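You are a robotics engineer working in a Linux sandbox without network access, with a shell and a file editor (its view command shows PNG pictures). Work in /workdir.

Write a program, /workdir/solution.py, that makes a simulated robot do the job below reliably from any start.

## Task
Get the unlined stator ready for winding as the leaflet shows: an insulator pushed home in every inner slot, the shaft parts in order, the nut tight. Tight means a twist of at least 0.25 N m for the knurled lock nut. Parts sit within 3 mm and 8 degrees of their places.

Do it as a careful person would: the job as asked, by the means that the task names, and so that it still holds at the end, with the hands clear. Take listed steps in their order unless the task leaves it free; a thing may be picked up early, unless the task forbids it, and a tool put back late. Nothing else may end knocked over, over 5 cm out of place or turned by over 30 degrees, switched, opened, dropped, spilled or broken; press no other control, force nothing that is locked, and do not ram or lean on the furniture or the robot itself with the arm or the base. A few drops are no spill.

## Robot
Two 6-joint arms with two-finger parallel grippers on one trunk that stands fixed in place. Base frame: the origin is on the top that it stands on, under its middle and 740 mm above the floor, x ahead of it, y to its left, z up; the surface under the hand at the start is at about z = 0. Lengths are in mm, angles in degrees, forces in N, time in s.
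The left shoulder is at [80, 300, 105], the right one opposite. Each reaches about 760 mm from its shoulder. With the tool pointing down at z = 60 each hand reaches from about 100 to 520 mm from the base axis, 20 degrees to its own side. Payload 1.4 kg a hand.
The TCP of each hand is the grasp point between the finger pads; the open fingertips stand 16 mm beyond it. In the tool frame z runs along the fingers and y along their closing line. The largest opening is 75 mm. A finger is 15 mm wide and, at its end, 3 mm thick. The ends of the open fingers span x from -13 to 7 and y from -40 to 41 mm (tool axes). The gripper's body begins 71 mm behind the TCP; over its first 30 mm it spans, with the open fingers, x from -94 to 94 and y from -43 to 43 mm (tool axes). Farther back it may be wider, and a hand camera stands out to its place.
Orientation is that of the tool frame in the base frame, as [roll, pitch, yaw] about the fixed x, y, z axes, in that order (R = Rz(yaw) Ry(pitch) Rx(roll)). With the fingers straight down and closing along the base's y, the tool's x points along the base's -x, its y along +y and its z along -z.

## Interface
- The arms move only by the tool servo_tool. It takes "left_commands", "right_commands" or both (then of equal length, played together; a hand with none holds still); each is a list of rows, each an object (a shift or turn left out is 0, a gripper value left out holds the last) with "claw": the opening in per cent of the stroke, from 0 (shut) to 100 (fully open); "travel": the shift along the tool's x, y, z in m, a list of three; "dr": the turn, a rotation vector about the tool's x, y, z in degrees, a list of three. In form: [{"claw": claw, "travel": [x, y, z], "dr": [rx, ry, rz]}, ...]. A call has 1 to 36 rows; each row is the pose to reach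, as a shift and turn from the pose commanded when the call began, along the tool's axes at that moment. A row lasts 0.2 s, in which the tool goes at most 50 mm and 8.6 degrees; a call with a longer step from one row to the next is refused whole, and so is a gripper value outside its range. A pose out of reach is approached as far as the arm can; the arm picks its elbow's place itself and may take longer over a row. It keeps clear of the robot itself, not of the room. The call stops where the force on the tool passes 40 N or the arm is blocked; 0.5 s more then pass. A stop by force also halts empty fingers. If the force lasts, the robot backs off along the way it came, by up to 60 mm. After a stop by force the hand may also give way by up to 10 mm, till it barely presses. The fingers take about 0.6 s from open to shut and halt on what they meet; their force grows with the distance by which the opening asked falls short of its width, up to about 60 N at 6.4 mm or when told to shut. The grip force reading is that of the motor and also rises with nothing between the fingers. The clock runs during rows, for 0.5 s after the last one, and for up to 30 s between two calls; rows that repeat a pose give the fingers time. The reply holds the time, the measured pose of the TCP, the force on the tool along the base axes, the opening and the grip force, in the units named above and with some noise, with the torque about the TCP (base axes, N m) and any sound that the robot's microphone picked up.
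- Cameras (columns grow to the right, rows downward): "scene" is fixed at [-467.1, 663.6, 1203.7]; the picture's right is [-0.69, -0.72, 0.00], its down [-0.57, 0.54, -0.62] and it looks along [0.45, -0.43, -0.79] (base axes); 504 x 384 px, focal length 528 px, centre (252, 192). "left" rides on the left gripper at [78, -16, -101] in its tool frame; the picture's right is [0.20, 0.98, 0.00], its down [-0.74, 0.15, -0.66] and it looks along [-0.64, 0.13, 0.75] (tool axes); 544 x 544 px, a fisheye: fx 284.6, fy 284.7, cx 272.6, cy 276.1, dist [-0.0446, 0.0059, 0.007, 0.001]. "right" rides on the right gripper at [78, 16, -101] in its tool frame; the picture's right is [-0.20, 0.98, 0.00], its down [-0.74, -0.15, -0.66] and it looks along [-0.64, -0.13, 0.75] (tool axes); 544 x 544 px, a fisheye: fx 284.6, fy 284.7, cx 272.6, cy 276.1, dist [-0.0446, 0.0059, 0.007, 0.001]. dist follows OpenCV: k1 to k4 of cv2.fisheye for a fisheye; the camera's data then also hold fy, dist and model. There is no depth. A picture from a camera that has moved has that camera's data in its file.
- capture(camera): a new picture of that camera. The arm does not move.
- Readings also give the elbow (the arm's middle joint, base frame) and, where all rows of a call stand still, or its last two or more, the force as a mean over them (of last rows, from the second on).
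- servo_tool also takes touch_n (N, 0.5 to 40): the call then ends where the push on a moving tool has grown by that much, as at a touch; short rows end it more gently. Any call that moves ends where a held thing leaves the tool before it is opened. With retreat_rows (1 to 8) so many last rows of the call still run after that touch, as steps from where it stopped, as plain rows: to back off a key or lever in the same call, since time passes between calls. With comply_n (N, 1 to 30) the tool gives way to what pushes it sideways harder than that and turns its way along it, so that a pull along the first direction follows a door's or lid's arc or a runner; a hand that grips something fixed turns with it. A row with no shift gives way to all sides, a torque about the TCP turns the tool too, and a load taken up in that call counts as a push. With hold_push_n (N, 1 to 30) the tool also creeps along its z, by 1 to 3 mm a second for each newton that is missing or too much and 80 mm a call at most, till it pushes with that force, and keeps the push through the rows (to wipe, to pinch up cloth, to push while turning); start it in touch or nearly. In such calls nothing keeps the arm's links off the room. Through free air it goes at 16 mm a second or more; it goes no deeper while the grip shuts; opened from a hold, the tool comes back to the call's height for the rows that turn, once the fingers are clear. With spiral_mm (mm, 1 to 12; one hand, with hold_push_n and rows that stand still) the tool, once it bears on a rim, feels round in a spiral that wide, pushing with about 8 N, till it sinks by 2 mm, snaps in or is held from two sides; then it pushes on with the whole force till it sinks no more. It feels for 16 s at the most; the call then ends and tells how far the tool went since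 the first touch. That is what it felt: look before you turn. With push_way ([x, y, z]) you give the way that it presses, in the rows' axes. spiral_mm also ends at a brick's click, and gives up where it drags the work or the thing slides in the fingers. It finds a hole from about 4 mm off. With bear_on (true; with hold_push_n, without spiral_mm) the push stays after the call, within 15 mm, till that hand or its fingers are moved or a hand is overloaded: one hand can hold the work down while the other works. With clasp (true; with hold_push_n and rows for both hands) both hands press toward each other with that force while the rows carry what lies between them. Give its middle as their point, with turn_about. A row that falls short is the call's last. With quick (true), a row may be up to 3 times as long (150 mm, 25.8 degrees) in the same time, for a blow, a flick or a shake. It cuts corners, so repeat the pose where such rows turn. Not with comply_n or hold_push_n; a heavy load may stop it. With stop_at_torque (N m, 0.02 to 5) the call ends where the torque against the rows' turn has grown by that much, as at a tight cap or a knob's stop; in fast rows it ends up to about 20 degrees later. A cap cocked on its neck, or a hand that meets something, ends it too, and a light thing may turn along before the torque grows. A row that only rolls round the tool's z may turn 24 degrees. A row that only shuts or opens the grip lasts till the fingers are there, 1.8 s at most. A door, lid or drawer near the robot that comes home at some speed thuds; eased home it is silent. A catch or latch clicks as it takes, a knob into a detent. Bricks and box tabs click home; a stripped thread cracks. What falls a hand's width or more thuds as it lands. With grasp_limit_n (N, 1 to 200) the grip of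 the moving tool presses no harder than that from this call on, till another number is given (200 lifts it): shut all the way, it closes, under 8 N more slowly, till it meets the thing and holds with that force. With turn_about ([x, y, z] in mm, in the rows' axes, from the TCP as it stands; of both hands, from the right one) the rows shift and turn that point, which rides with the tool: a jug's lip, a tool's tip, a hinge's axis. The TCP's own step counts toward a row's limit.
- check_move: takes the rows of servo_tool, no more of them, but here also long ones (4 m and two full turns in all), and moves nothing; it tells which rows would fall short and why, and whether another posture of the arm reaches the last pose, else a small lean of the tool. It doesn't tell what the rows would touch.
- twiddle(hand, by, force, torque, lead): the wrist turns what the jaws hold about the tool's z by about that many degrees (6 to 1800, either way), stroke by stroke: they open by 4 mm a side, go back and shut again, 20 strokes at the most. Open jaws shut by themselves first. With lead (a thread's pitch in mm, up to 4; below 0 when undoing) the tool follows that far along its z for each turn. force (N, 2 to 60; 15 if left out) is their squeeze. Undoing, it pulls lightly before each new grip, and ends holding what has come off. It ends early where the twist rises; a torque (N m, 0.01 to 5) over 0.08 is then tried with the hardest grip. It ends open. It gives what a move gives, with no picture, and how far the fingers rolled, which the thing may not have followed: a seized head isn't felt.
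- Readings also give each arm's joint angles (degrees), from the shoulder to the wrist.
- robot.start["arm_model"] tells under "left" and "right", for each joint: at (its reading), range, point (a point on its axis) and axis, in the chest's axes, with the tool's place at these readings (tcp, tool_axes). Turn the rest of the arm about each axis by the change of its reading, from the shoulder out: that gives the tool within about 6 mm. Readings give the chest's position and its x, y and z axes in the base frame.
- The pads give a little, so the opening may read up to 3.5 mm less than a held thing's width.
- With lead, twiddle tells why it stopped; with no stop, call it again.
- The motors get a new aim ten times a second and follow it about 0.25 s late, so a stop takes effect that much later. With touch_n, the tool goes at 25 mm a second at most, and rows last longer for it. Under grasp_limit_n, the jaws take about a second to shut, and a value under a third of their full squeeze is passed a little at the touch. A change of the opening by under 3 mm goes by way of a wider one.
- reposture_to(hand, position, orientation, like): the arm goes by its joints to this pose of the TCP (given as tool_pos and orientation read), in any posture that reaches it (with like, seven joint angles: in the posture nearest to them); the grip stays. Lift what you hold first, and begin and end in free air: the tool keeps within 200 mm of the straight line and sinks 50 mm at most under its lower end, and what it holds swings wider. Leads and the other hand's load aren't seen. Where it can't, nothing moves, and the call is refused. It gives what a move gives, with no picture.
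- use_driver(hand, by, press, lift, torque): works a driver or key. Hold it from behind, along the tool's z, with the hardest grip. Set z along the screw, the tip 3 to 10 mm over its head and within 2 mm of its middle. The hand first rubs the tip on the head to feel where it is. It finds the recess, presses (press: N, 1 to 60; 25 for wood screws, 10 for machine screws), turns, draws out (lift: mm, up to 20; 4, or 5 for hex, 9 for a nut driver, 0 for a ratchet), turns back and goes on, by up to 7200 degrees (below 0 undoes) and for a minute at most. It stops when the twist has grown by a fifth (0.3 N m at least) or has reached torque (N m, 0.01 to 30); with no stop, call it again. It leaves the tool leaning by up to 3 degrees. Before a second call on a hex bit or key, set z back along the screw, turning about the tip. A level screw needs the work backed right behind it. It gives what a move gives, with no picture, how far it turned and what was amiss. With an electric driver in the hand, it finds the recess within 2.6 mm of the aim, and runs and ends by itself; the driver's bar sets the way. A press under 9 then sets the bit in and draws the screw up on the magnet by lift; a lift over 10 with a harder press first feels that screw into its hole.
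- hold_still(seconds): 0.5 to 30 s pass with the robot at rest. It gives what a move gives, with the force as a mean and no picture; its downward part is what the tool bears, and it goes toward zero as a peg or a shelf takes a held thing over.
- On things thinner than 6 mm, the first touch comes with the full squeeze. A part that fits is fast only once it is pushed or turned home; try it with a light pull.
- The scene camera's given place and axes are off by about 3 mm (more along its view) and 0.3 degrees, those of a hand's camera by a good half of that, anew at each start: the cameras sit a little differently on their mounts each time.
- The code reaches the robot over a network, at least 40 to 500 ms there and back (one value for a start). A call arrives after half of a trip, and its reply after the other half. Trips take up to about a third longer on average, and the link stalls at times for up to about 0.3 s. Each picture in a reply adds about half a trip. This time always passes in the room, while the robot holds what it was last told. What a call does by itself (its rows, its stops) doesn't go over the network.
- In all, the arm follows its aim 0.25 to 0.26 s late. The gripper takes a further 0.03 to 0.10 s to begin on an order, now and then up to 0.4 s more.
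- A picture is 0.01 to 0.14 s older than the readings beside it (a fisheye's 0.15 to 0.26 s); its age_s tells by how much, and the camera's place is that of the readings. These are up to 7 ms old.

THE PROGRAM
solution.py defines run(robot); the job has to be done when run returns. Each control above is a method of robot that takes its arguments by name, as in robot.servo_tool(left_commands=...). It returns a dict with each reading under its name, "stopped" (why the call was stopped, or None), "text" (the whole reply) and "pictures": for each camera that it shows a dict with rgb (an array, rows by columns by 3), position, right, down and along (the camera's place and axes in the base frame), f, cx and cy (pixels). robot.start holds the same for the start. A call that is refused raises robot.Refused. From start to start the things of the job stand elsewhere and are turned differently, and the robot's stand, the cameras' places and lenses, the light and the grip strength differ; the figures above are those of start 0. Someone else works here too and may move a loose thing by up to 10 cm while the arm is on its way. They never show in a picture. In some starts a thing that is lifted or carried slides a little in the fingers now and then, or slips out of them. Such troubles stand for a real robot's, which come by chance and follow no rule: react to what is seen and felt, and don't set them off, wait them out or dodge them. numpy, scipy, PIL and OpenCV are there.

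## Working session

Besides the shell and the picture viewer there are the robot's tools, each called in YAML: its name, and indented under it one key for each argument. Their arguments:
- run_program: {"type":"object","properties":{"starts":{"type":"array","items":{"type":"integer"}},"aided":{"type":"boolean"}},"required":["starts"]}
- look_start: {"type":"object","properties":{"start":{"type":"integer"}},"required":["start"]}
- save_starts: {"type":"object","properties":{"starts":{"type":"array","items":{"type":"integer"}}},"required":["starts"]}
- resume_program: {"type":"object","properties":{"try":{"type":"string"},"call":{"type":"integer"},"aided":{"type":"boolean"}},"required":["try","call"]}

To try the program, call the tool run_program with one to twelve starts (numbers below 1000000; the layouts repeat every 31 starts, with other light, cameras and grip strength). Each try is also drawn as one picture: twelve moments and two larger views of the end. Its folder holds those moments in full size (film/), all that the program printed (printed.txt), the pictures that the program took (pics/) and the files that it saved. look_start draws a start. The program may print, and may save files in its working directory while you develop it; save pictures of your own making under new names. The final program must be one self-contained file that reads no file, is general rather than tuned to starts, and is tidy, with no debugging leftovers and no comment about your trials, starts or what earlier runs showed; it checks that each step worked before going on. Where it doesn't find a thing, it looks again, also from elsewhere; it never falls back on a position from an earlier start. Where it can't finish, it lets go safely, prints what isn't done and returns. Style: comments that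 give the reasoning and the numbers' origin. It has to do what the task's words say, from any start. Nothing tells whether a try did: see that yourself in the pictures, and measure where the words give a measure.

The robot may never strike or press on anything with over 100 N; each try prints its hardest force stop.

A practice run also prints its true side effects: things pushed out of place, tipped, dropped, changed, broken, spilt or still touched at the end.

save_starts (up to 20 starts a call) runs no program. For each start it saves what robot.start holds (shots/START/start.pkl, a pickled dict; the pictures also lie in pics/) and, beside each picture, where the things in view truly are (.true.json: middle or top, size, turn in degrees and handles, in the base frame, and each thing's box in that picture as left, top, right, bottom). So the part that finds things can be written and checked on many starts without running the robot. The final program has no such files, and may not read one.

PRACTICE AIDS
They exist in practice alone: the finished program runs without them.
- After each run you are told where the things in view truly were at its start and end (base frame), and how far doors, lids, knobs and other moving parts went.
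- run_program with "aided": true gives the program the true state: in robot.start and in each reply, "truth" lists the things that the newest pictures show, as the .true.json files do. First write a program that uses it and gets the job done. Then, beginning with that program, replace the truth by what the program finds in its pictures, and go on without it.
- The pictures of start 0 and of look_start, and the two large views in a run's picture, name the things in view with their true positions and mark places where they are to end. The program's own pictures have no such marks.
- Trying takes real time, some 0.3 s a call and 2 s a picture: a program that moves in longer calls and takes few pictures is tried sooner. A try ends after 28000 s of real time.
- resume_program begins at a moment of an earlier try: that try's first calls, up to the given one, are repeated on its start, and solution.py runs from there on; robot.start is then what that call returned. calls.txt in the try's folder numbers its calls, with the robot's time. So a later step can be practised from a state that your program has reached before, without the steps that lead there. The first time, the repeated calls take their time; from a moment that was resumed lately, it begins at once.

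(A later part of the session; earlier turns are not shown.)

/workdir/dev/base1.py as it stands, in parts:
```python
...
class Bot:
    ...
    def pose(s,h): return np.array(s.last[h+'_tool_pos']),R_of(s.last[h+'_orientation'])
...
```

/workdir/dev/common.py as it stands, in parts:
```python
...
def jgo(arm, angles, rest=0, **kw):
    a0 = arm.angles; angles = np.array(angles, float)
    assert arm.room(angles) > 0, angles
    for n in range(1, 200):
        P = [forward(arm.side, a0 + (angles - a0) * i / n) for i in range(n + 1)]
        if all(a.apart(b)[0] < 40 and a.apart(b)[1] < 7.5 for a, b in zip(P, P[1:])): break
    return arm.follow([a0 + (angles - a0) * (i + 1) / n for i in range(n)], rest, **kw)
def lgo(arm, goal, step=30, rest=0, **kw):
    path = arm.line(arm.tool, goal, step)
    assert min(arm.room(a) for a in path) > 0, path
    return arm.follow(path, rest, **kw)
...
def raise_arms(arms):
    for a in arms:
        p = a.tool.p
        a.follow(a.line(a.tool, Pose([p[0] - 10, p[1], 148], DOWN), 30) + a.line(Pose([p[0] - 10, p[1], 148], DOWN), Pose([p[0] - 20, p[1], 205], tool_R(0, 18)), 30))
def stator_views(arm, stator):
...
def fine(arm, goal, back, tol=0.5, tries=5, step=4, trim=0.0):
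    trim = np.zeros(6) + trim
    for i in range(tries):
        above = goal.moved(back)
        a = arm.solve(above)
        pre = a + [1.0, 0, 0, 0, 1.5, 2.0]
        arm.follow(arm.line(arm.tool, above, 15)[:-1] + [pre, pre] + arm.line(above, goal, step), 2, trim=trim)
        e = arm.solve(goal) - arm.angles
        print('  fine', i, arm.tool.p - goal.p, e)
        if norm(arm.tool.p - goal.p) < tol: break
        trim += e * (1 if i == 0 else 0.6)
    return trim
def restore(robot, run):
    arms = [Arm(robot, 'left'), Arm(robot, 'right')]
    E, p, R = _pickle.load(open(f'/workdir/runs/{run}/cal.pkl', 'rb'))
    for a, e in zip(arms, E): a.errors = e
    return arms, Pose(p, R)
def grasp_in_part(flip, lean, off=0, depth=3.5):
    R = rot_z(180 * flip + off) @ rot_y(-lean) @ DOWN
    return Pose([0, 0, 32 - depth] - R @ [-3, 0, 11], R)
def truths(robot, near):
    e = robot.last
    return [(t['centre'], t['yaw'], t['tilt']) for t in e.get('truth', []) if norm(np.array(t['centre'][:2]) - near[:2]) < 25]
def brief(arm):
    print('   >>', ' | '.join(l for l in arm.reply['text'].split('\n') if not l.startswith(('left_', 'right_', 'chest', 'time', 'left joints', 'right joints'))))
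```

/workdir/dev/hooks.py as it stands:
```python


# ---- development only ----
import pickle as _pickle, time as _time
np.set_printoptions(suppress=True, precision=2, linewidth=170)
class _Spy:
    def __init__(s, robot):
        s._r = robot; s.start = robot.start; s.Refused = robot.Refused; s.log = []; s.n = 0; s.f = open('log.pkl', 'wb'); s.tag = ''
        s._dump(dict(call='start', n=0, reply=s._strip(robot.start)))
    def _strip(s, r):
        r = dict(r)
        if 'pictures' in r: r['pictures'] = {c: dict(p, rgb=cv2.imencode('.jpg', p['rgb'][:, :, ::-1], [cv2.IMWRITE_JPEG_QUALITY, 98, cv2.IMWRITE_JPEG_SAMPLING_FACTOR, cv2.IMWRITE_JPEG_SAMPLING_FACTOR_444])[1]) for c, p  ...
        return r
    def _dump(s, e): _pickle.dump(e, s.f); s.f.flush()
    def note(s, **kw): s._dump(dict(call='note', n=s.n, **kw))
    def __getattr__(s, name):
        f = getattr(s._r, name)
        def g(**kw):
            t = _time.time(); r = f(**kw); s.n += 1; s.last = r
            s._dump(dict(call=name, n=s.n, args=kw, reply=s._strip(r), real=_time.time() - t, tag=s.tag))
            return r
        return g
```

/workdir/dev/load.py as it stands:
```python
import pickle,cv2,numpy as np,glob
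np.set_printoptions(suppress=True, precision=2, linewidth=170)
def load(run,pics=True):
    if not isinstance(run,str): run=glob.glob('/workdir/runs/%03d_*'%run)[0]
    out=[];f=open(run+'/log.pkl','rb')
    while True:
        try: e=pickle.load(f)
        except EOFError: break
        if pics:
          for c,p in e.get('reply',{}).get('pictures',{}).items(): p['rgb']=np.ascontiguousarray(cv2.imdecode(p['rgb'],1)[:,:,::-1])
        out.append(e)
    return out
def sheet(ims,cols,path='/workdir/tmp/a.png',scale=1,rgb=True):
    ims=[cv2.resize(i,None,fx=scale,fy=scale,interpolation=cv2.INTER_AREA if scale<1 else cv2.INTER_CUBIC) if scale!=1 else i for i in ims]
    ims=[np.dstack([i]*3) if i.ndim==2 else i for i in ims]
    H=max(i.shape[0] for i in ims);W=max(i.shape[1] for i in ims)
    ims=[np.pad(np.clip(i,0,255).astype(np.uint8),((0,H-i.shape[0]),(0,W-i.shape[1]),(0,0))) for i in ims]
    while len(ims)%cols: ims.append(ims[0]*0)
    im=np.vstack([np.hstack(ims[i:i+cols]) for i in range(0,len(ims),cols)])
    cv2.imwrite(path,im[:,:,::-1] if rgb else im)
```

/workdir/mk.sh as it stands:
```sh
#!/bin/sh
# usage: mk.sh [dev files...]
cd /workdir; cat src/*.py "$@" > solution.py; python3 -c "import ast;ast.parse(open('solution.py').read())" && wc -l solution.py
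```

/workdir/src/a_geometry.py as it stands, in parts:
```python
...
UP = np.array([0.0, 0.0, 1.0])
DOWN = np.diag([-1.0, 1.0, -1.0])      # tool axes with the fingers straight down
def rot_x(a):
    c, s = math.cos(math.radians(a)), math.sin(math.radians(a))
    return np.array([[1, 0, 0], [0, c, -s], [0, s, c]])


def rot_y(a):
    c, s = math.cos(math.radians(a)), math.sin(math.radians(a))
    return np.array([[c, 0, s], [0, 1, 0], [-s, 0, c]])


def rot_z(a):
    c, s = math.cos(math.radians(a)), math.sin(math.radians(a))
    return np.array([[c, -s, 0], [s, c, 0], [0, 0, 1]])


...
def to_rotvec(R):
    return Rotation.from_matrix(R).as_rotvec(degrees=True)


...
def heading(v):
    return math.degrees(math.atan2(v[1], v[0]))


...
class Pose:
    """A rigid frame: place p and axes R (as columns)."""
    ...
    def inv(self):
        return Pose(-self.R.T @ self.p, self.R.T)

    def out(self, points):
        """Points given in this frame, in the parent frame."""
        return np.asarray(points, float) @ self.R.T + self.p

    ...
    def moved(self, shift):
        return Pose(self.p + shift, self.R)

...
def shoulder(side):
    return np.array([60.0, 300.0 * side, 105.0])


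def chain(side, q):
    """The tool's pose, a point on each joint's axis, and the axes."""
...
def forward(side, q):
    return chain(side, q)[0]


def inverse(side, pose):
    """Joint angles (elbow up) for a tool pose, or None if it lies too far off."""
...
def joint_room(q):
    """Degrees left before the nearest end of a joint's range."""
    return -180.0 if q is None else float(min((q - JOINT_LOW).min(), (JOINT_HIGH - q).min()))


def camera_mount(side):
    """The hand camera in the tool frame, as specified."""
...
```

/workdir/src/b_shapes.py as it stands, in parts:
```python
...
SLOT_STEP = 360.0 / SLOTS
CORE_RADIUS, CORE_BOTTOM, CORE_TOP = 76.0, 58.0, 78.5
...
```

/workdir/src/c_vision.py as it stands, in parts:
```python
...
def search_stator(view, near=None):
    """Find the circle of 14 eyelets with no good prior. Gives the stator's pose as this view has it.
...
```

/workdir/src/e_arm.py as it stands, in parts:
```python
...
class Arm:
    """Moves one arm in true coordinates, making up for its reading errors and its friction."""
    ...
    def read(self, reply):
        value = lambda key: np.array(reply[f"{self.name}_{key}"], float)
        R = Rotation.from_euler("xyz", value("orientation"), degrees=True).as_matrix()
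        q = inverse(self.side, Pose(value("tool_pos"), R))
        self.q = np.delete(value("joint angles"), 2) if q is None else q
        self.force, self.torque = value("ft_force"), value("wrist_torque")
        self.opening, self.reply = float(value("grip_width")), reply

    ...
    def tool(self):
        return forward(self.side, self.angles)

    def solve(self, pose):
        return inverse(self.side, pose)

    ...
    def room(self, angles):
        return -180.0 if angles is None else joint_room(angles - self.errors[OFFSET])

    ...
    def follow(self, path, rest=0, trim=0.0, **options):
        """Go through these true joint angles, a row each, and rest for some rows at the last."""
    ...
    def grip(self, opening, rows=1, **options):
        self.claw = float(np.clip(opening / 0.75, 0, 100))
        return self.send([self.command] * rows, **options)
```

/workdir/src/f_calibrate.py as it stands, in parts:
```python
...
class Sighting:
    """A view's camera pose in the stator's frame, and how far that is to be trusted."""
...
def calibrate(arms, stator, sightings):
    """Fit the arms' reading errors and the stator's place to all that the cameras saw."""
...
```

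```bash
cd /workdir && cat runs/012_start1/printed.txt | cut -c1-170; cat > tmp/k.py <<'E'
import re,numpy as np
np.set_printoptions(suppress=True,precision=2)
X=[];Y=[]
for l in open('runs/012_start1/printed.txt'):
    a=re.findall(r'\[([^\]]*)\]',l)
    if len(a)>6: X.append(np.array(a[4].split(),float));Y.append(np.array(a[5].split(),float))
X=np.array(X);Y=np.array(Y)
for j in range(6):
    a=np.polyfit(X[:,j],Y[:,j],1);print(j,'k Nm/rad %.1f'%(a[0]*57.3),'zero at %.2f'%(-a[1]/a[0]),'res %.3f'%np.std(Y[:,j]-np.polyval(a,X[:,j])),X[:,j].std().round(2))
E
python3 tmp/k.py
```

```text
[0, 0, 0] p [0.42 0.19 3.42] F [ 2.42 -2.63  1.23] M [0.07 0.05 0.03] c-q [ 0.01  0.02 -0.02  0.01  0.    0.01] tau [ 0.08 -0.28 -1.03 -0.79 -0.05  0.15] JtF [ 0.11 -0.37
[0, 0, -3] p [0.61 0.   1.51] F [ 2.93 -2.99  1.92] M [0.07 0.01 0.05] c-q [-0.03 -0.01  0.27 -0.22 -0.09 -0.12] tau [ 0.04 -0.55 -1.39 -0.97 -0.01  0.19] JtF [ 0.09 -0.6
[0, 0, -6] p [ 0.6   0.12 -1.19] F [ 2.93 -3.43  2.53] M [0.06 0.05 0.03] c-q [-0.01  0.01  0.31 -0.28 -0.09 -0.11] tau [ 0.18 -0.75 -1.6  -1.02 -0.11  0.19] JtF [ 0.21 -
[0, 0, -10] p [ 0.5   0.22 -1.38] F [ 4.07 -4.82  5.97] M [0.14 0.05 0.03] c-q [ 0.    0.23  0.87 -0.83 -0.05 -0.05] tau [ 0.27 -1.87 -2.84 -1.41 -0.12  0.24] JtF [ 0.3  
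[0, 0, -14] p [ 0.09  0.52 -1.63] F [ 3.02 -3.78  6.16] M [0.16 0.01 0.02] c-q [ 0.04  1.13  0.46 -0.54  0.05 -0.08] tau [ 0.26 -1.97 -2.59 -1.09 -0.06  0.18] JtF [ 0.28 
[0, 0, -18] p [ 0.09  0.62 -1.72] F [ 2.94 -3.88  8.04] M [0.13 0.01 0.05] c-q [ 0.07  1.35  1.03 -1.13  0.08 -0.11] tau [ 0.28 -2.65 -3.1  -1.12 -0.12  0.22] JtF [ 0.33 
[0, 0, -22] p [ 0.19  0.42 -1.91] F [ 2.8  -3.68 10.21] M [0.15 0.03 0.04] c-q [ 0.08  1.53  1.65 -1.69  0.13 -0.07] tau [ 0.27 -3.38 -3.59 -1.06 -0.12  0.19] JtF [ 0.31 
[0, 0, -26] p [-0.01  0.52 -2.09] F [ 2.28 -2.55 11.44] M [0.23 0.03 0.09] c-q [ 0.07  2.1   1.73 -1.85  0.12 -0.1 ] tau [ 0.04 -3.77 -3.61 -0.76  0.02  0.17] JtF [ 0.13 
[4, 0, -26] p [ 0.5   0.72 -2.17] F [-2.3   0.23  7.44] M [0.2  0.03 0.09] c-q [-0.16  2.69  0.88 -1.66  0.33 -0.23] tau [ 0.42 -2.46 -1.34  0.55 -0.14  0.02] JtF [ 0.51 
[8, 0, -26] p [ 1.11  1.01 -2.45] F [-5.55  3.01  5.34] M [ 0.13 -0.01  0.07] c-q [-0.28  3.16  0.13 -1.56  0.72 -0.29] tau [ 0.48 -1.86  0.15  1.55 -0.17 -0.13] JtF [ 0.
[-8, 0, -26] p [-1.73 -0.46 -2.2 ] F [ 4.16 -1.57 10.13] M [ 0.12  0.05 -0.06] c-q [ 0.73  2.14  1.61 -0.42  0.49  0.6 ] tau [-0.55 -3.36 -3.57 -1.04  0.24  0.03] JtF [-0
[0, 0, -26] p [-0.31  0.63 -2.51] F [-4.73  3.88  5.16] M [ 0.03 -0.04  0.03] c-q [ 0.2   3.27 -0.   -0.17  0.47  0.03] tau [ 0.09 -1.88  0.08  1.42 -0.03 -0.18] JtF [ 0.
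[0, 4, -26] p [-0.    1.32 -1.8 ] F [-0.98 -1.11  7.96] M [0.17 0.   0.06] c-q [-0.11  2.64  1.03 -0.68  0.52 -0.3 ] tau [ 0.49 -2.66 -2.    0.01 -0.18  0.07] JtF [ 0.55 
[0, 8, -26] p [ 0.51  1.82 -2.16] F [ 1.34 -3.49 10.07] M [0.13 0.04 0.05] c-q [-0.28  2.21  1.51 -0.58  0.92 -0.45] tau [ 0.57 -3.35 -3.35 -0.83 -0.31  0.2 ] JtF [ 0.62 
[0, -8, -26] p [-0.72 -1.46 -1.97] F [-3.43  5.76  4.98] M [ 0.1   0.08 -0.05] c-q [ 0.79  3.23  0.16 -1.22  0.5   0.84] tau [-0.65 -1.69  0.33  1.65  0.32 -0.35] JtF [-0
[0, 0, -26] p [ 0.39  0.13 -2.35] F [ 2.28 -2.78 11.44] M [0.2  0.04 0.03] c-q [ 0.2   2.37  1.28 -1.25  0.44  0.1 ] tau [ 0.16 -3.79 -3.68 -0.83 -0.06  0.14] JtF [ 0.19 
[0, 0, -18] p [ 0.49  0.22 -2.05] F [-2.75  2.36  2.62] M [ 0.05 -0.04  0.04] c-q [ 0.22  2.33 -0.42  0.49  0.45  0.12] tau [ 0.   -0.96  0.17  0.86  0.04 -0.09] JtF [ 0.
[0, 0, -10] p [ 0.49 -0.28 -1.59] F [-4.46  4.28 -2.39] M [-0.01 -0.06 -0.03] c-q [ 0.13  1.7  -1.26  1.37  0.38  0.04] tau [-0.03  0.7   2.02  1.48  0.09 -0.25] JtF [-0.
[0, 0, -3] p [ 1.24 -0.11  5.22] F [-4.2   3.56 -2.46] M [-0.04 -0.1   0.02] c-q [ 0.26  1.68 -1.29  1.5   0.44  0.07] tau [ 0.05  0.65  1.8   1.27  0.04 -0.16] JtF [ 0.0
[0, 0, 3] p [ 1.57 -0.14 10.01] F [-3.98  3.47 -2.45] M [-0.04 -0.1  -0.03] c-q [ 0.3   1.51 -1.32  1.59  0.48  0.19] tau [ 0.07  0.63  1.71  1.21  0.04 -0.2 ] JtF [ 0.04
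0 k Nm/rad -59.5 zero at 0.23 res 0.105 0.27
1 k Nm/rad -28.9 zero at -1.73 res 1.332 1.04
2 k Nm/rad -109.5 zero at -0.29 res 0.596 0.94
3 k Nm/rad 24.8 zero at -0.35 res 1.018 1.02
4 k Nm/rad -0.5 zero at -3.58 res 0.140 0.27
5 k Nm/rad -19.1 zero at 0.10 res 0.154 0.29
```

```bash
cd /workdir && cat >> dev/common.py <<'E'
STIFF = np.radians([80, 80, 80, 10, 10, 10.])
def give(arm, ang, point, F, M=(0, 0, 0)):
    _, P, A = chain(arm.side, ang)
    return (np.cross(A, (point - P) / 1000) @ F + A @ M) / STIFF
def pressed(arm, poses, G, forces, trim, rest=1):
    cmds = []; last = arm.angles
    for P, F in zip(poses, forces):
        ang = arm.solve(P * G); assert arm.room(ang) > 0, ang
        a = ang + give(arm, ang, P.out([-5, 0, 0]), np.array(F[:3], float), F[3:] if len(F) > 3 else (0, 0, 0))
        cmds.append(a)
    return arm.follow(cmds, rest, trim=trim)
E
cat > dev/exp8.py <<'E'
def run(robot):
    robot = _Spy(robot)
    (L, R), stator = restore(robot, '009_start1'); L.claw = 0
    G = grasp_in_part(0, 10)
    slot0 = stator * Pose([0, 0, 0], rot_z(SLOT_STEP / 2)) * Pose([50.1, 0, CORE_TOP - 1.0])
    def rel(): 
        P = slot0.inv() * L.tool * G.inv(); return np.r_[P.p, to_rotvec(P.R)]
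    def tilted(slot, b, s, d):   # tip at s outward of its place, d under the face
        tip = np.array([-14.8, 0, 0]); Rr = rot_y(-b)
        return slot * Pose(tip + [s, 0, -d] - Rr @ tip, Rr)
    trim = 0
    for dx, dy, dyaw in [(0,0,0),(0,2,0),(0,-2,0),(2,0,0),(-2,0,0),(0,3.5,0),(0,-3.5,0),(0,0,5),(0,0,-7)]:
        slot = slot0 * Pose([dx, dy, 0], rot_z(dyaw)); inw = -slot.R[:, 0]; b = 11
        lgo(L, (slot * G).moved(12 * UP), 6, trim=trim)
        trim = fine(L, tilted(slot, b, 6, -2) * G, 10 * UP, 0.8, 3, trim=trim); a = rel()
        pressed(L, [tilted(slot, b, 6, d) for d in (0, 2, 2.5)], G, [0 * UP, 0 * UP, -1 * UP], trim); r1 = rel()
        pressed(L, [tilted(slot, b, s, 3) for s in (4, 2, 0.5, 0.5)], G, [-1 * UP + f * inw for f in (0.3, 0.6, 1, 1.5)], trim); r2 = rel()
        pressed(L, [tilted(slot, bb, 0.3, 3) for bb in (9, 7, 5, 3, 1, 0, -1)], G, [-2 * UP + 1.5 * inw] * 7, trim); r3 = rel()
        pressed(L, [tilted(slot, 0, 0, d) for d in (5, 7, 9, 11)], G, [-2 * UP] * 4, trim); r4 = rel()
        print((dx, dy, dyaw), 'hover', a, '\n   dip', r1, '\n   slide', r2, '\n   up', r3, '\n   down', r4)
        lgo(L, L.tool.moved(16 * UP), 4, trim=trim)
E
sed -i "s/        print('  fine', i, arm.tool.p - goal.p, e)/        if VERB: print('  fine', i, arm.tool.p - goal.p, e)/" dev/common.py; echo "VERB = False" >> dev/common.py
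./mk.sh dev/hooks.py dev/common.py dev/exp8.py
```

```text
627 solution.py
```

resume_program:
  try: "010_start1"
  call: 46

```text
start 1: the program ran to its end; ended at 227 s after 75 calls; force stops 0; side effects: lin ins is still touched; picture: runs/013_start1/film.png
truly, at the start (base frame, mm): slot insulator middle [299.0, 414.0, 16.0], turned 12.0 degrees; slot insulator middle [193.0, 328.0, 16.0], turned -4.0 degrees; slot insulator middle [154.0, 298.0, 16.0], turned 67.0 degrees; slot insulator middle [341.0, 271.0, 16.0], turned -98.0 degrees; slot insulator middle [312.0, 230.0, 16.0], turned -22.0 degrees; slot insulator middle [296.0, 165.0, 16.0], turned -138.0 degrees; slot insulator middle [145.0, -5.0, 16.0], turned -154.0 degrees; slot insulator middle [135.0, -105.0, 16.0], turned 4.0 degrees; slot insulator middle [212.0, -153.0, 28.0], turned -5.0 degrees; slot insulator middle [360.0, -143.0, 16.0], turned 79.0 degrees; slot insulator middle [207.0, -220.0, 28.0], turned -5.0 degrees; slot insulator middle [204.0, -254.0, 28.0], turned -5.0 degrees; slot insulator middle [299.0, -243.0, 16.0], turned -9.0 degrees; slot insulator middle [350.0, -343.0, 16.0], turned 96.0 degrees; red hub guard middle [290.0, -115.0, 6.0], turned -91.0 degrees; brass shaft spacer middle [394.0, 218.0, 17.0], turned 175.0 degrees
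truly, at the end (base frame, mm): slot insulator middle [299.0, 414.0, 16.0], turned 12.0 degrees; slot insulator middle [193.0, 328.0, 16.0], turned -4.0 degrees; slot insulator middle [154.0, 298.0, 16.0], turned 67.0 degrees; slot insulator middle [341.0, 271.0, 16.0], turned -98.0 degrees; slot insulator middle [330.0, 51.0, 108.0], turned 8.0 degrees; slot insulator middle [296.0, 165.0, 16.0], turned -138.0 degrees; slot insulator middle [145.0, -5.0, 16.0], turned -154.0 degrees; slot insulator middle [135.0, -105.0, 16.0], turned 4.0 degrees; slot insulator middle [212.0, -153.0, 28.0], turned -5.0 degrees; slot insulator middle [360.0, -143.0, 16.0], turned 79.0 degrees; slot insulator middle [207.0, -220.0, 28.0], turned -5.0 degrees; slot insulator middle [204.0, -254.0, 28.0], turned -5.0 degrees; slot insulator middle [299.0, -243.0, 16.0], turned -9.0 degrees; slot insulator middle [350.0, -343.0, 16.0], turned 96.0 degrees; red hub guard middle [290.0, -115.0, 6.0], turned -91.0 degrees; brass shaft spacer middle [394.0, 218.0, 17.0], turned 175.0 degrees
(0, 0, 0) hover [  5.57   0.19   4.17   0.14 -11.01   0.08] 
   dip [  5.98  -0.02   0.76  -0.04 -10.91   0.12] 
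   slide [ -2.72  -1.13  -1.58  -0.16 -10.36  -0.22] 
   up [-4.    0.11 -6.47  0.07  1.92 -0.02] 
   down [ -3.16  -0.53 -15.67   0.31   0.87   0.05]
(0, 2, 0) hover [  5.72   2.17   4.69  -0.15 -10.95   0.05] 
   dip [  5.71   1.85   0.9   -0.23 -10.91   0.16] 
   slide [ -2.93  -0.93  -0.38  -0.3  -10.25   0.22] 
   up [-3.54  0.12 -6.07 -0.13  2.22 -0.16] 
   down [ -3.     0.04 -16.36   0.31   0.97   0.15]
(0, -2, 0) hover [  5.79  -2.56   5.78  -0.12 -11.24   0.15] 
   dip [  4.61  -0.87   0.72   0.14 -10.71  -0.02] 
   slide [ -3.01  -1.22  -1.63   0.06 -10.16   0.04] 
   up [-3.91 -0.26 -6.93  0.76  1.81 -0.4 ] 
   down [ -3.63  -0.16 -13.01   0.91   0.96  -0.14]
(2, 0, 0) hover [  8.17   0.27   5.1   -0.08 -11.25  -0.12] 
   dip [  8.61  -0.58   1.43  -0.35 -11.31   0.1 ] 
   slide [ -2.81  -0.75  -0.8   -0.   -10.26  -0.47] 
   up [-3.71  0.28 -6.41  0.37  2.11 -0.57] 
   down [ -2.95   0.04 -14.77   0.21   1.47   0.06]
(-2, 0, 0) hover [  3.75   0.44   3.86   0.13 -10.95  -0.06] 
   dip [  3.53  -0.17   0.27  -0.07 -10.81  -0.18] 
   slide [ -3.48  -1.13  -1.65  -0.21 -10.45   0.15] 
   up [-5.    0.25 -6.25  0.07  1.62 -0.33] 
   down [ -3.93  -0.28 -12.16   0.41   0.57  -0.13]
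(0, 3.5, 0) hover [  6.2    3.78   5.24  -0.06 -11.15   0.08] 
   dip [  5.48   3.61   1.63  -0.19 -10.92  -0.21] 
   slide [ -3.4   -0.11  -0.23  -0.64 -10.26  -0.26] 
   up [-4.46  1.25 -5.81 -0.53  2.22 -0.43] 
   down [ -3.61   0.63 -13.4   -0.28   1.17   0.14]
(0, -3.5, 0) hover [  5.75  -3.59   5.31  -0.32 -10.84  -0.  ] 
   dip [  5.29  -4.91   2.87  -0.32 -11.08  -0.27] 
   slide [ -1.09  -5.91   2.88  -0.68 -10.85   0.11] 
   up [-3.92 -4.76 -0.45 -0.62  1.63 -0.25] 
   down [-2.25 -5.06 -0.45 -1.16  0.31 -0.02]
(0, 0, 5) hover [  6.52   0.57   3.53   0.49 -11.1    5.17] 
   dip [  5.48   1.47   0.54   0.52 -10.95   4.74] 
   slide [ -2.32  -0.05  -0.74   0.44 -10.39   5.  ] 
   up [-3.31  0.38 -2.93  0.    1.57  4.37] 
   down [-2.71 -0.03 -2.76 -0.27  0.35  4.35]
(0, 0, -7) hover [  5.35  -0.13   4.15  -0.46 -11.1   -7.15] 
   dip [  5.97  -0.77   0.85  -0.79 -10.98  -6.87] 
   slide [ -2.34  -1.87  -0.84  -1.04 -10.52  -6.97] 
   up [-3.06 -0.07 -2.92  0.12  1.72 -7.23] 
   down [-2.79 -0.47 -2.99 -0.66  0.22 -6.74]
```

```bash
cd /workdir && cat > dev/exp8.py <<'E'
def run(robot):
    robot = _Spy(robot)
    (L, R), stator = restore(robot, '009_start1'); L.claw = 0
    def look(tag):
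        robot.tag = tag; v = L.look(); robot.note(tag=tag, cam=(v.pose.p, v.pose.R), tool=(L.tool.p, L.tool.R), op=L.opening); print('   truth', truths(robot, L.tool.p)); return v
    G = grasp_in_part(0, 10)
    slot0 = stator * Pose([0, 0, 0], rot_z(SLOT_STEP / 2)) * Pose([50.1, 0, CORE_TOP - 1.0])
    def rel(): 
        P = slot0.inv() * L.tool * G.inv(); return np.r_[P.p, to_rotvec(P.R)]
    def tilted(slot, b, s, d):   # tip at s outward of its place, d under the face
        tip = np.array([-14.8, 0, 0]); Rr = rot_y(-b)
        return slot * Pose(tip + [s, 0, -d] - Rr @ tip, Rr)
    trim = 0
    for dx, dy, dyaw in [(-3,0,5),(-3,0,-7),(-3,0,-1)]:
        slot = slot0 * Pose([dx, dy, 0], rot_z(dyaw)); inw = -slot.R[:, 0]; b = 11
        lgo(L, (slot * G).moved(12 * UP), 6, trim=trim)
        trim = fine(L, tilted(slot, b, 6, -2) * G, 10 * UP, 0.8, 3, trim=trim); a = rel()
        pressed(L, [tilted(slot, b, 6, d) for d in (0, 2, 2.5)] + [tilted(slot, b, s, 3) for s in (4, 2, 0.5, 0.5)] + [tilted(slot, bb, 0.3, 3) for bb in (8, 5, 2, 0, 0)], G, [0 * UP, 0 * UP, -1 * UP] + [-1 * UP + f * inw for f in (0.3, 0.6, 1, 1.5)] + [-2 * UP + 1.0 * inw] * 5, trim); r3 = rel()
        print((dx, dy, dyaw), 'hover', a, '\n   up', r3)
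        pressed(L, [tilted(slot * Pose([0, 0, 0], rot_z(y)), 0, 0, 6) for y in (0, 2, 4, 6, 4, 2, 0, -2, -4, -6, -4, -2, 0)], G, [-2 * UP] * 13, trim); print('   wiggle', rel())
        pressed(L, [tilted(slot, 0, 0, d) for d in (8, 10)], G, [-1 * UP] * 4, trim); print('   down', rel()); look('down')
        if dyaw != -1: lgo(L, L.tool.moved(16 * UP), 4, trim=trim)
    pressed(L, [tilted(slot, 0, 0, 12)], G, [0 * UP], trim); print('   relax', rel())
    L.grip(22, 2); print(rel()); brief(L); look('released')
    lgo(L, L.tool.moved(25 * UP), 8, trim=trim, rest=2); look('above')
    L.grip(3, 2); print('n', robot.n)
    G = Pose([-7, 0, 32] - G.R @ [-1, 0, 16], G.R)
    trim = fine(L, tilted(slot, 0, 0, 6) * G, 10 * UP, 0.8, 3, trim=trim)
    for d, f in ((9, 0), (12, 0), (15, 0), (18, 0), (21, 0), (21, 2), (21, 4), (21, 7), (21, 10), (21, 15), (21, 20), (21, 0)):
        pressed(L, [tilted(slot, 0, 0, d)], G, [-f * UP], trim); print(d, f, rel(), L.force); brief(L)
        if f in (4, 20): look('push')
    lgo(L, L.tool.moved(25 * UP), 8, trim=trim, rest=2); L.grip(75, 2); look('above')
    for ang in stator_views(L, stator)[1:3]:
        jgo(L, ang, 2); look('far')
E
./mk.sh dev/hooks.py dev/common.py dev/exp8.py
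```

```text
640 solution.py
```

resume_program:
  try: "010_start1"
  call: 46
  aided: true

```text
start 1: the program ran to its end; ended at 183 s after 56 calls; force stops 0; side effects: none; picture: runs/014_start1/film.png
truly, at the start (base frame, mm): slot insulator middle [299.0, 414.0, 16.0], turned 12.0 degrees; slot insulator middle [193.0, 328.0, 16.0], turned -4.0 degrees; slot insulator middle [154.0, 298.0, 16.0], turned 67.0 degrees; slot insulator middle [341.0, 271.0, 16.0], turned -98.0 degrees; slot insulator middle [312.0, 230.0, 16.0], turned -22.0 degrees; slot insulator middle [296.0, 165.0, 16.0], turned -138.0 degrees; slot insulator middle [145.0, -5.0, 16.0], turned -154.0 degrees; slot insulator middle [135.0, -105.0, 16.0], turned 4.0 degrees; slot insulator middle [212.0, -153.0, 28.0], turned -5.0 degrees; slot insulator middle [360.0, -143.0, 16.0], turned 79.0 degrees; slot insulator middle [207.0, -220.0, 28.0], turned -5.0 degrees; slot insulator middle [204.0, -254.0, 28.0], turned -5.0 degrees; slot insulator middle [299.0, -243.0, 16.0], turned -9.0 degrees; slot insulator middle [350.0, -343.0, 16.0], turned 96.0 degrees; red hub guard middle [290.0, -115.0, 6.0], turned -91.0 degrees; brass shaft spacer middle [394.0, 218.0, 17.0], turned 175.0 degrees
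truly, at the end (base frame, mm): slot insulator middle [299.0, 414.0, 16.0], turned 12.0 degrees; slot insulator middle [193.0, 328.0, 16.0], turned -4.0 degrees; slot insulator middle [154.0, 298.0, 16.0], turned 67.0 degrees; slot insulator middle [341.0, 271.0, 16.0], turned -98.0 degrees; slot insulator middle [330.0, 50.0, 73.0], turned 12.0 degrees; slot insulator middle [296.0, 165.0, 16.0], turned -138.0 degrees; slot insulator middle [145.0, -5.0, 16.0], turned -154.0 degrees; slot insulator middle [135.0, -105.0, 16.0], turned 4.0 degrees; slot insulator middle [212.0, -153.0, 28.0], turned -5.0 degrees; slot insulator middle [360.0, -143.0, 16.0], turned 79.0 degrees; slot insulator middle [207.0, -220.0, 28.0], turned -5.0 degrees; slot insulator middle [204.0, -254.0, 28.0], turned -5.0 degrees; slot insulator middle [299.0, -243.0, 16.0], turned -9.0 degrees; slot insulator middle [350.0, -343.0, 16.0], turned 96.0 degrees; red hub guard middle [290.0, -115.0, 6.0], turned -91.0 degrees; green index plate middle [60.0, -125.0, 5.0], turned 13.0 degrees
(-3, 0, 5) hover [  2.71   0.84   4.26   0.57 -11.05   5.04] 
   up [-2.88 -0.28 -2.57 -0.13  0.08  5.03]
   wiggle [ -2.55  -0.78 -11.91   0.25   0.15   4.89]
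   down [ -2.66  -0.33 -12.33   0.45   0.04   4.97]
   truth [([330.0, 50.0, 82.0], 16.0, 0)]
(-3, 0, -7) hover [  2.89  -1.01   5.07  -0.62 -11.09  -7.01] 
   up [-2.42 -0.98 -1.9  -0.31 -0.25 -6.99]
   wiggle [-1.3  -1.59 -8.75 -0.13  0.05 -6.86]
   down [ -2.54  -1.33 -13.68   0.04   0.18  -6.68]
   truth [([330.0, 50.0, 81.0], 12.0, 0)]
(-3, 0, -1) hover [  2.68   0.57   5.03  -0.   -11.12  -1.12] 
   up [-1.68 -0.6  -3.1   0.01 -0.39 -1.33]
   wiggle [ -1.23  -1.63 -10.74   0.2   -0.25  -1.02]
   down [ -1.45  -0.82 -11.39   0.34  -0.16  -0.95]
   truth [([330.0, 50.0, 83.0], 14.0, 0)]
   relax [ -1.44  -1.1  -11.96   0.04  -0.35  -1.01]
[ -2.01  -0.37 -13.14   0.04  -0.35  -1.01]
   >> 
   truth [([330.0, 50.0, 73.0], 12.0, 0)]
   truth [([330.0, 50.0, 73.0], 12.0, 0)]
n 32
9 0 [-2.62 -0.69 -8.3  -0.19 -0.13 -0.65] [ 3.5 -3.2  1.4]
   >> 
12 0 [ -2.98  -0.52 -11.11  -0.05  -0.14  -1.1 ] [ 1.7 -0.9  0.9]
   >> 
15 0 [ -2.91  -0.72 -13.31  -0.15  -0.13  -1.12] [ 2.8 -2.4  1.7]
   >> 
18 0 [ -2.69  -1.06 -15.51  -0.15  -0.13  -1.12] [ 3.3 -2.7  2.4]
   >> 
21 0 [ -3.07  -0.26 -19.31  -0.05  -0.14  -1.1 ] [ 1.9 -2.1  0.3]
   >> 
21 2 [ -3.26  -0.44 -19.79  -0.05  -0.21  -1.28] [ 1.9 -2.   6.2]
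   >> 
21 4 [ -2.84  -0.04 -20.3    0.05  -0.21  -1.24] [-0.2 -1.7  6.7]
   >> 
   truth [([330.0, 50.0, 73.0], 12.0, 1)]
21 7 [ -3.04   0.04 -20.7    0.    -0.11  -1.07] [ 0.5 -1.5  9.4]
   >> 
21 10 [ -2.67  -0.46 -20.69  -0.08  -0.14  -0.95] [-2.1 -0.3 10.5]
   >> 
21 15 [ -2.81  -0.15 -21.21   0.02  -0.04  -0.93] [-2.1  0.4 14.7]
   >> 
21 20 [ -3.06   0.08 -21.94   0.12   0.06  -0.91] [-0.7  1.1 19.1]
   >> 
   truth [([330.0, 50.0, 73.0], 12.0, 1)]
21 0 [ -3.04  -0.78 -19.77  -0.17  -0.06  -0.91] [-1.2  0.6 -0.2]
   >> 
   truth [([330.0, 50.0, 73.0], 12.0, 0)]
   truth []
   truth []
```

```bash
cd /workdir; cat > tmp/v.py <<'E'
exec(open('dev/load.py').read())
L=load(14)
C=[e for e in L if e['call']=='capture'];print([e['tag'] for e in C])
ims=[list(e['reply']['pictures'].values())[0]['rgb'] for e in C]
sheet([i[60:330,137:407] for i in ims[2:8]]+[i[0:270,137:407] for i in ims[8:]],4,scale=1.7)
E
python3 tmp/v.py
```

```text
['down', 'down', 'down', 'released', 'above', 'push', 'push', 'above', 'far', 'far']
```

View /workdir/tmp/a.png

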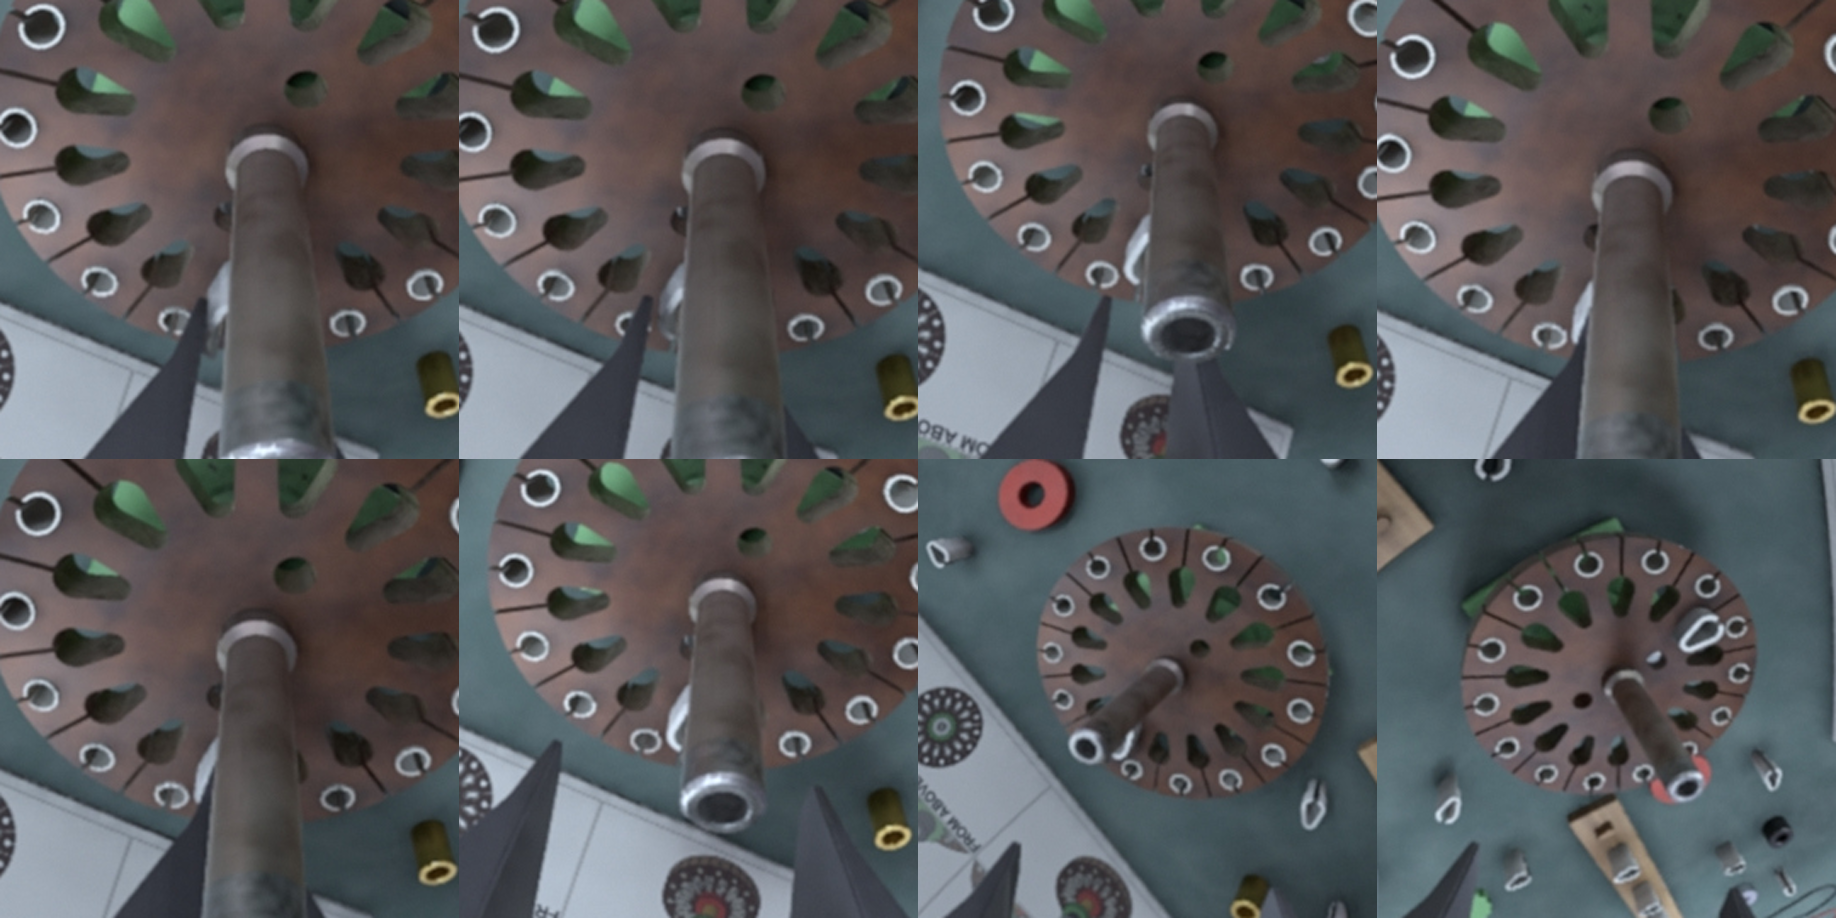

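View /workdir/runs/014_start1/film.png

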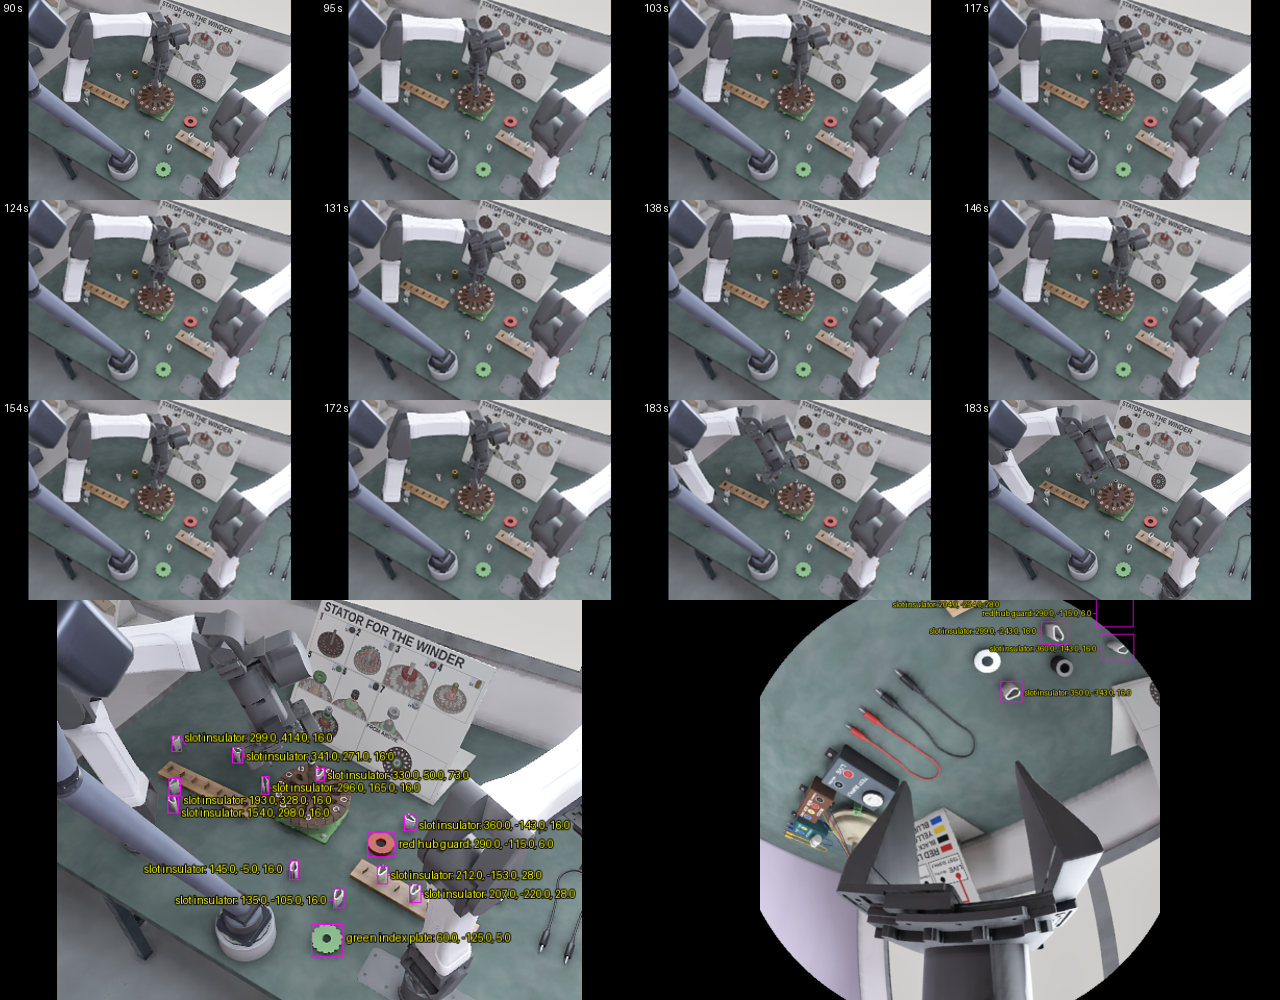

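```bash
cd /workdir && cat > tmp/t3.py <<'E'
import glob
for f in sorted(glob.glob('src/*.py'))+['dev/load.py']: exec(open(f).read())
V=[(0,0,85,80,90,0),(40,0,85,80,90,0),(62,0,85,84,85,85),(25,10,75,84,85,85),(-15,10,75,84,85,85),(-55,10,75,84,85,85),(-50,-10,92,84,90,0),
(-85,-12,96,84,90,-85),(-45,-12,96,84,90,-85),(-5,-12,96,84,90,-85),(35,-12,96,84,90,-85),(70,-12,96,84,90,-85)]
for q in V: print(q,forward(1,np.array(q,float)).p,(forward(1,np.array(q,float))*camera_mount(1)).p)
def views(side,c):
    out=[];b=heading(c-shoulder(side))
    for yaw,roll,least in ((-80,-10,20),(-60,12,15),(0,0,35),(0,0,18),(60,-12,15),(80,10,20)):
        for pitch,d in itertools.product(range(least,61,6),range(125,300,20)):
            R=rot_z(b)@rot_y(-pitch)@rot_x(roll)@rot_z(yaw)@DOWN
            P=Pose(c+80*UP-R@[25,0,d],R);q=inverse(side,P)
            if P.p[2]>200 and joint_room(q)>5 and d<125+4*(pitch-least+1): out.append((pitch,d,q,P.p));break
    return out
for y in (-100,0,100,200,300,400):
    print(y)
    for o in views(-1,np.array([285,y,0.])): print('  ',*o)
E
python3 tmp/t3.py
```

```text
(0, 0, 85, 80, 90, 0) [338.53 300.   206.62] [237.05 284.   284.  ]
(40, 0, 85, 80, 90, 0) [273.37 120.96 206.62] [185.34 173.94 284.  ]
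(62, 0, 85, 84, 85, 85) [149.52   7.74 217.88] [ 82.31 -14.93 325.16]
(25, 10, 75, 84, 85, 85) [348.93 101.1  213.87] [308.89  42.54 321.15]
(-15, 10, 75, 84, 85, 85) [409.18 333.35 213.87] [416.15 262.76 321.15]
(-55, 10, 75, 84, 85, 85) [306.05 550.   213.87] [356.77 500.4  321.15]
(-50, -10, 92, 84, 90, 0) [203.9  471.49 214.7 ] [151.8  384.51 293.83]
(-85, -12, 96, 84, 90, -85) [ 38.01 551.58 212.67] [-41.78 515.16 306.73]
(-45, -12, 96, 84, 90, -85) [204.87 506.86 212.67] [120.34 530.24 306.73]
(-5, -12, 96, 84, 90, -85) [303.94 365.34 212.67] [254.22 437.59 306.73]
(35, -12, 96, 84, 90, -85) [288.87 193.25 212.67] [297.22 280.56 306.73]
(70, -12, 96, 84, 90, -85) [186.25  81.28 212.67] [243.17 148.01 306.73]
-100
   20 125 [ 37.19 -16.69 102.89  73.13  98.45  75.78] [ 257.18 -128.13  201.18]
   21 145 [13.31 -4.25 92.17 79.14 69.55 31.79] [ 291.04 -163.3   212.69]
   41 145 [ 41.63 -35.41 116.83  57.58  90.    -0.  ] [ 228.   -150.66  205.83]
   18 125 [41.63 -1.19 86.51 76.68 90.    0.  ] [ 273.9  -109.87  206.61]
   21 145 [ 69.95  -4.25  92.17  79.14 110.45 -31.79] [222.84 -86.58 212.69]
   20 125 [ 46.08 -16.69 102.89  73.13  81.55 -75.78] [ 253.8  -124.33  201.18]
0
   20 125 [49.84 -1.1  89.9  70.69 98.86 76.87] [263.34 -33.11 201.18]
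   21 145 [30.98  9.92 77.39 77.6  71.05 38.15] [303.53 -60.83 212.69]
   41 145 [ 53.13 -19.93 109.26  49.67  90.     0.  ] [239.24 -61.01 205.83]
   18 125 [53.13 15.83 67.09 79.08 90.    0.  ] [276.09 -11.88 206.61]
   21 145 [ 75.28   9.92  77.39  77.6  108.95 -38.15] [221.41   0.76 212.69]
   20 125 [ 56.42  -1.1   89.9   70.69  81.14 -76.87] [259.28 -30.06 201.18]
100
   20 125 [58.1  18.3  67.34 73.96 99.12 77.58] [267.86  64.34 201.18]
   27 145 [41.61 19.44 68.08 70.49 70.04 41.99] [304.63  30.21 208.04]
   41 145 [60.64 -2.07 95.04 46.03 90.    0.  ] [247.61  33.53 205.83]
   24 125 [60.64 27.84 51.73 76.43 90.   -0.  ] [271.27  75.59 204.36]
   27 145 [ 79.67  19.44  68.08  70.49 109.96 -41.99] [215.16  80.53 208.04]
   20 125 [ 63.18  18.3   67.34  73.96  80.88 -77.58] [263.43  66.83 201.18]
200
   26 145 [64.02 31.82 46.47 75.44 99.23 78.4 ] [259.29 145.15 214.09]
   33 145 [49.36 32.31 52.86 65.96 69.51 45.35] [305.41 120.29 201.98]
   41 145 [65.77 18.25 71.67 49.08 90.   -0.  ] [253.71 130.46 205.83]
   36 145 [65.77 27.91 53.98 62.11 90.    0.  ] [258.32 140.72 212.  ]
   33 145 [ 82.19  32.31  52.86  65.96 110.49 -45.35] [211.8  162.41 201.98]
   26 145 [ 67.53  31.82  46.47  75.44  80.77 -78.4 ] [260.99 144.38 214.09]
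300
   38 165 [68.23 31.49 53.34 57.01 99.25 79.03] [246.03 208.61 214.09]
   45 185 [52.48 31.58 57.36 50.08 66.38 46.99] [300.14 170.51 213.61]
   47 165 [69.44 29.42 57.78 45.8  90.   -0.  ] [248.62 202.97 210.81]
   42 145 [69.44 51.43 17.81 68.75 90.   -0.  ] [257.46 226.55 204.48]
   45 185 [ 86.41  31.58  57.36  50.08 113.62 -46.99] [188.45 212.39 213.61]
   38 165 [ 70.66  31.49  53.34  57.01  80.75 -79.03] [254.28 205.52 214.09]
400
   44 185 [71.5  52.95 18.52 64.45 99.52 79.5 ] [238.82 282.07 217.15]
   51 185 [57.44 52.72 27.71 51.63 66.76 49.96] [302.22 258.68 200.76]
   53 185 [72.18 44.28 36.85 45.87 90.    0.  ] [244.39 273.66 211.3 ]
   54 185 [72.18 40.95 43.99 41.07 90.    0.  ] [243.7  271.5  208.97]
   51 185 [ 86.93  52.72  27.71  51.63 113.24 -49.96] [188.66 295.19 200.76]
   44 185 [ 72.87  52.95  18.52  64.45  80.48 -79.5 ] [253.82 277.25 217.15]
```

```bash
cd /workdir && cat > dev/exp9.py <<'E'
SURVEY = [(0,0,85,80,90,0),(40,0,85,80,90,0),(62,0,85,84,85,85),(25,10,75,84,85,85),(-15,10,75,84,85,85),(-55,10,75,84,85,85),
(-85,-12,96,84,90,-85),(-45,-12,96,84,90,-85),(-5,-12,96,84,90,-85),(35,-12,96,84,90,-85),(70,-12,96,84,90,-85),(15,-25,108,86,90,0),(-50,-10,92,84,90,0)]
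PARK = np.array([-60, -10, 92, 82, 90, 0.])
def sviews(arm, c):
    out = []; b = heading(c - shoulder(arm.side))
    for yaw, roll, least in ((-80,-10,20),(-60,12,15),(0,0,40),(0,0,18),(60,-12,15),(80,10,20)):
        for pitch, d in itertools.product(range(least, 61, 6), range(125, 300, 20)):
            R = rot_z(b) @ rot_y(-pitch) @ rot_x(roll) @ rot_z(yaw) @ DOWN
            P = Pose(c + 80 * UP - R @ [25, 0, d], R); q = arm.solve(P)
            if P.p[2] > 200 and arm.room(q) > 3 and d < 125 + 4 * (pitch - least + 1): out.append(q); break
    return out
def run(robot):
    robot = _Spy(robot)
    L, R = arms = [Arm(robot, 'left'), Arm(robot, 'right')]
    raise_arms(arms); jgo(R, PARK)
    stator = None; S = []
    def look(a, ang):
        nonlocal stator
        jgo(a, ang, 2); v = a.look(); robot.note(stance=(a.name, v.stance.q, v.stance.way), command=a.command)
        st = search_stator(v, stator)
        if st is not None: stator = st; S.append(Sighting(v, stator))
        return st is not None
    for a in arms:
        print(a.name, [int(look(a, np.array(q, float))) for q in SURVEY]); jgo(a, PARK)
    stator = calibrate(arms, stator, S)
    for a in arms:
        print(a.name, [int(look(a, q)) for q in sviews(a, stator.p)]); jgo(a, PARK)
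        stator = calibrate(arms, stator, S)
    print('stator', stator.p, heading(stator.R[:, 0]), len(S))
    _pickle.dump(([a.errors for a in arms], stator.p, stator.R), open('cal.pkl', 'wb'))
E
./mk.sh dev/hooks.py dev/common.py dev/exp9.py
```

```text
636 solution.py
```

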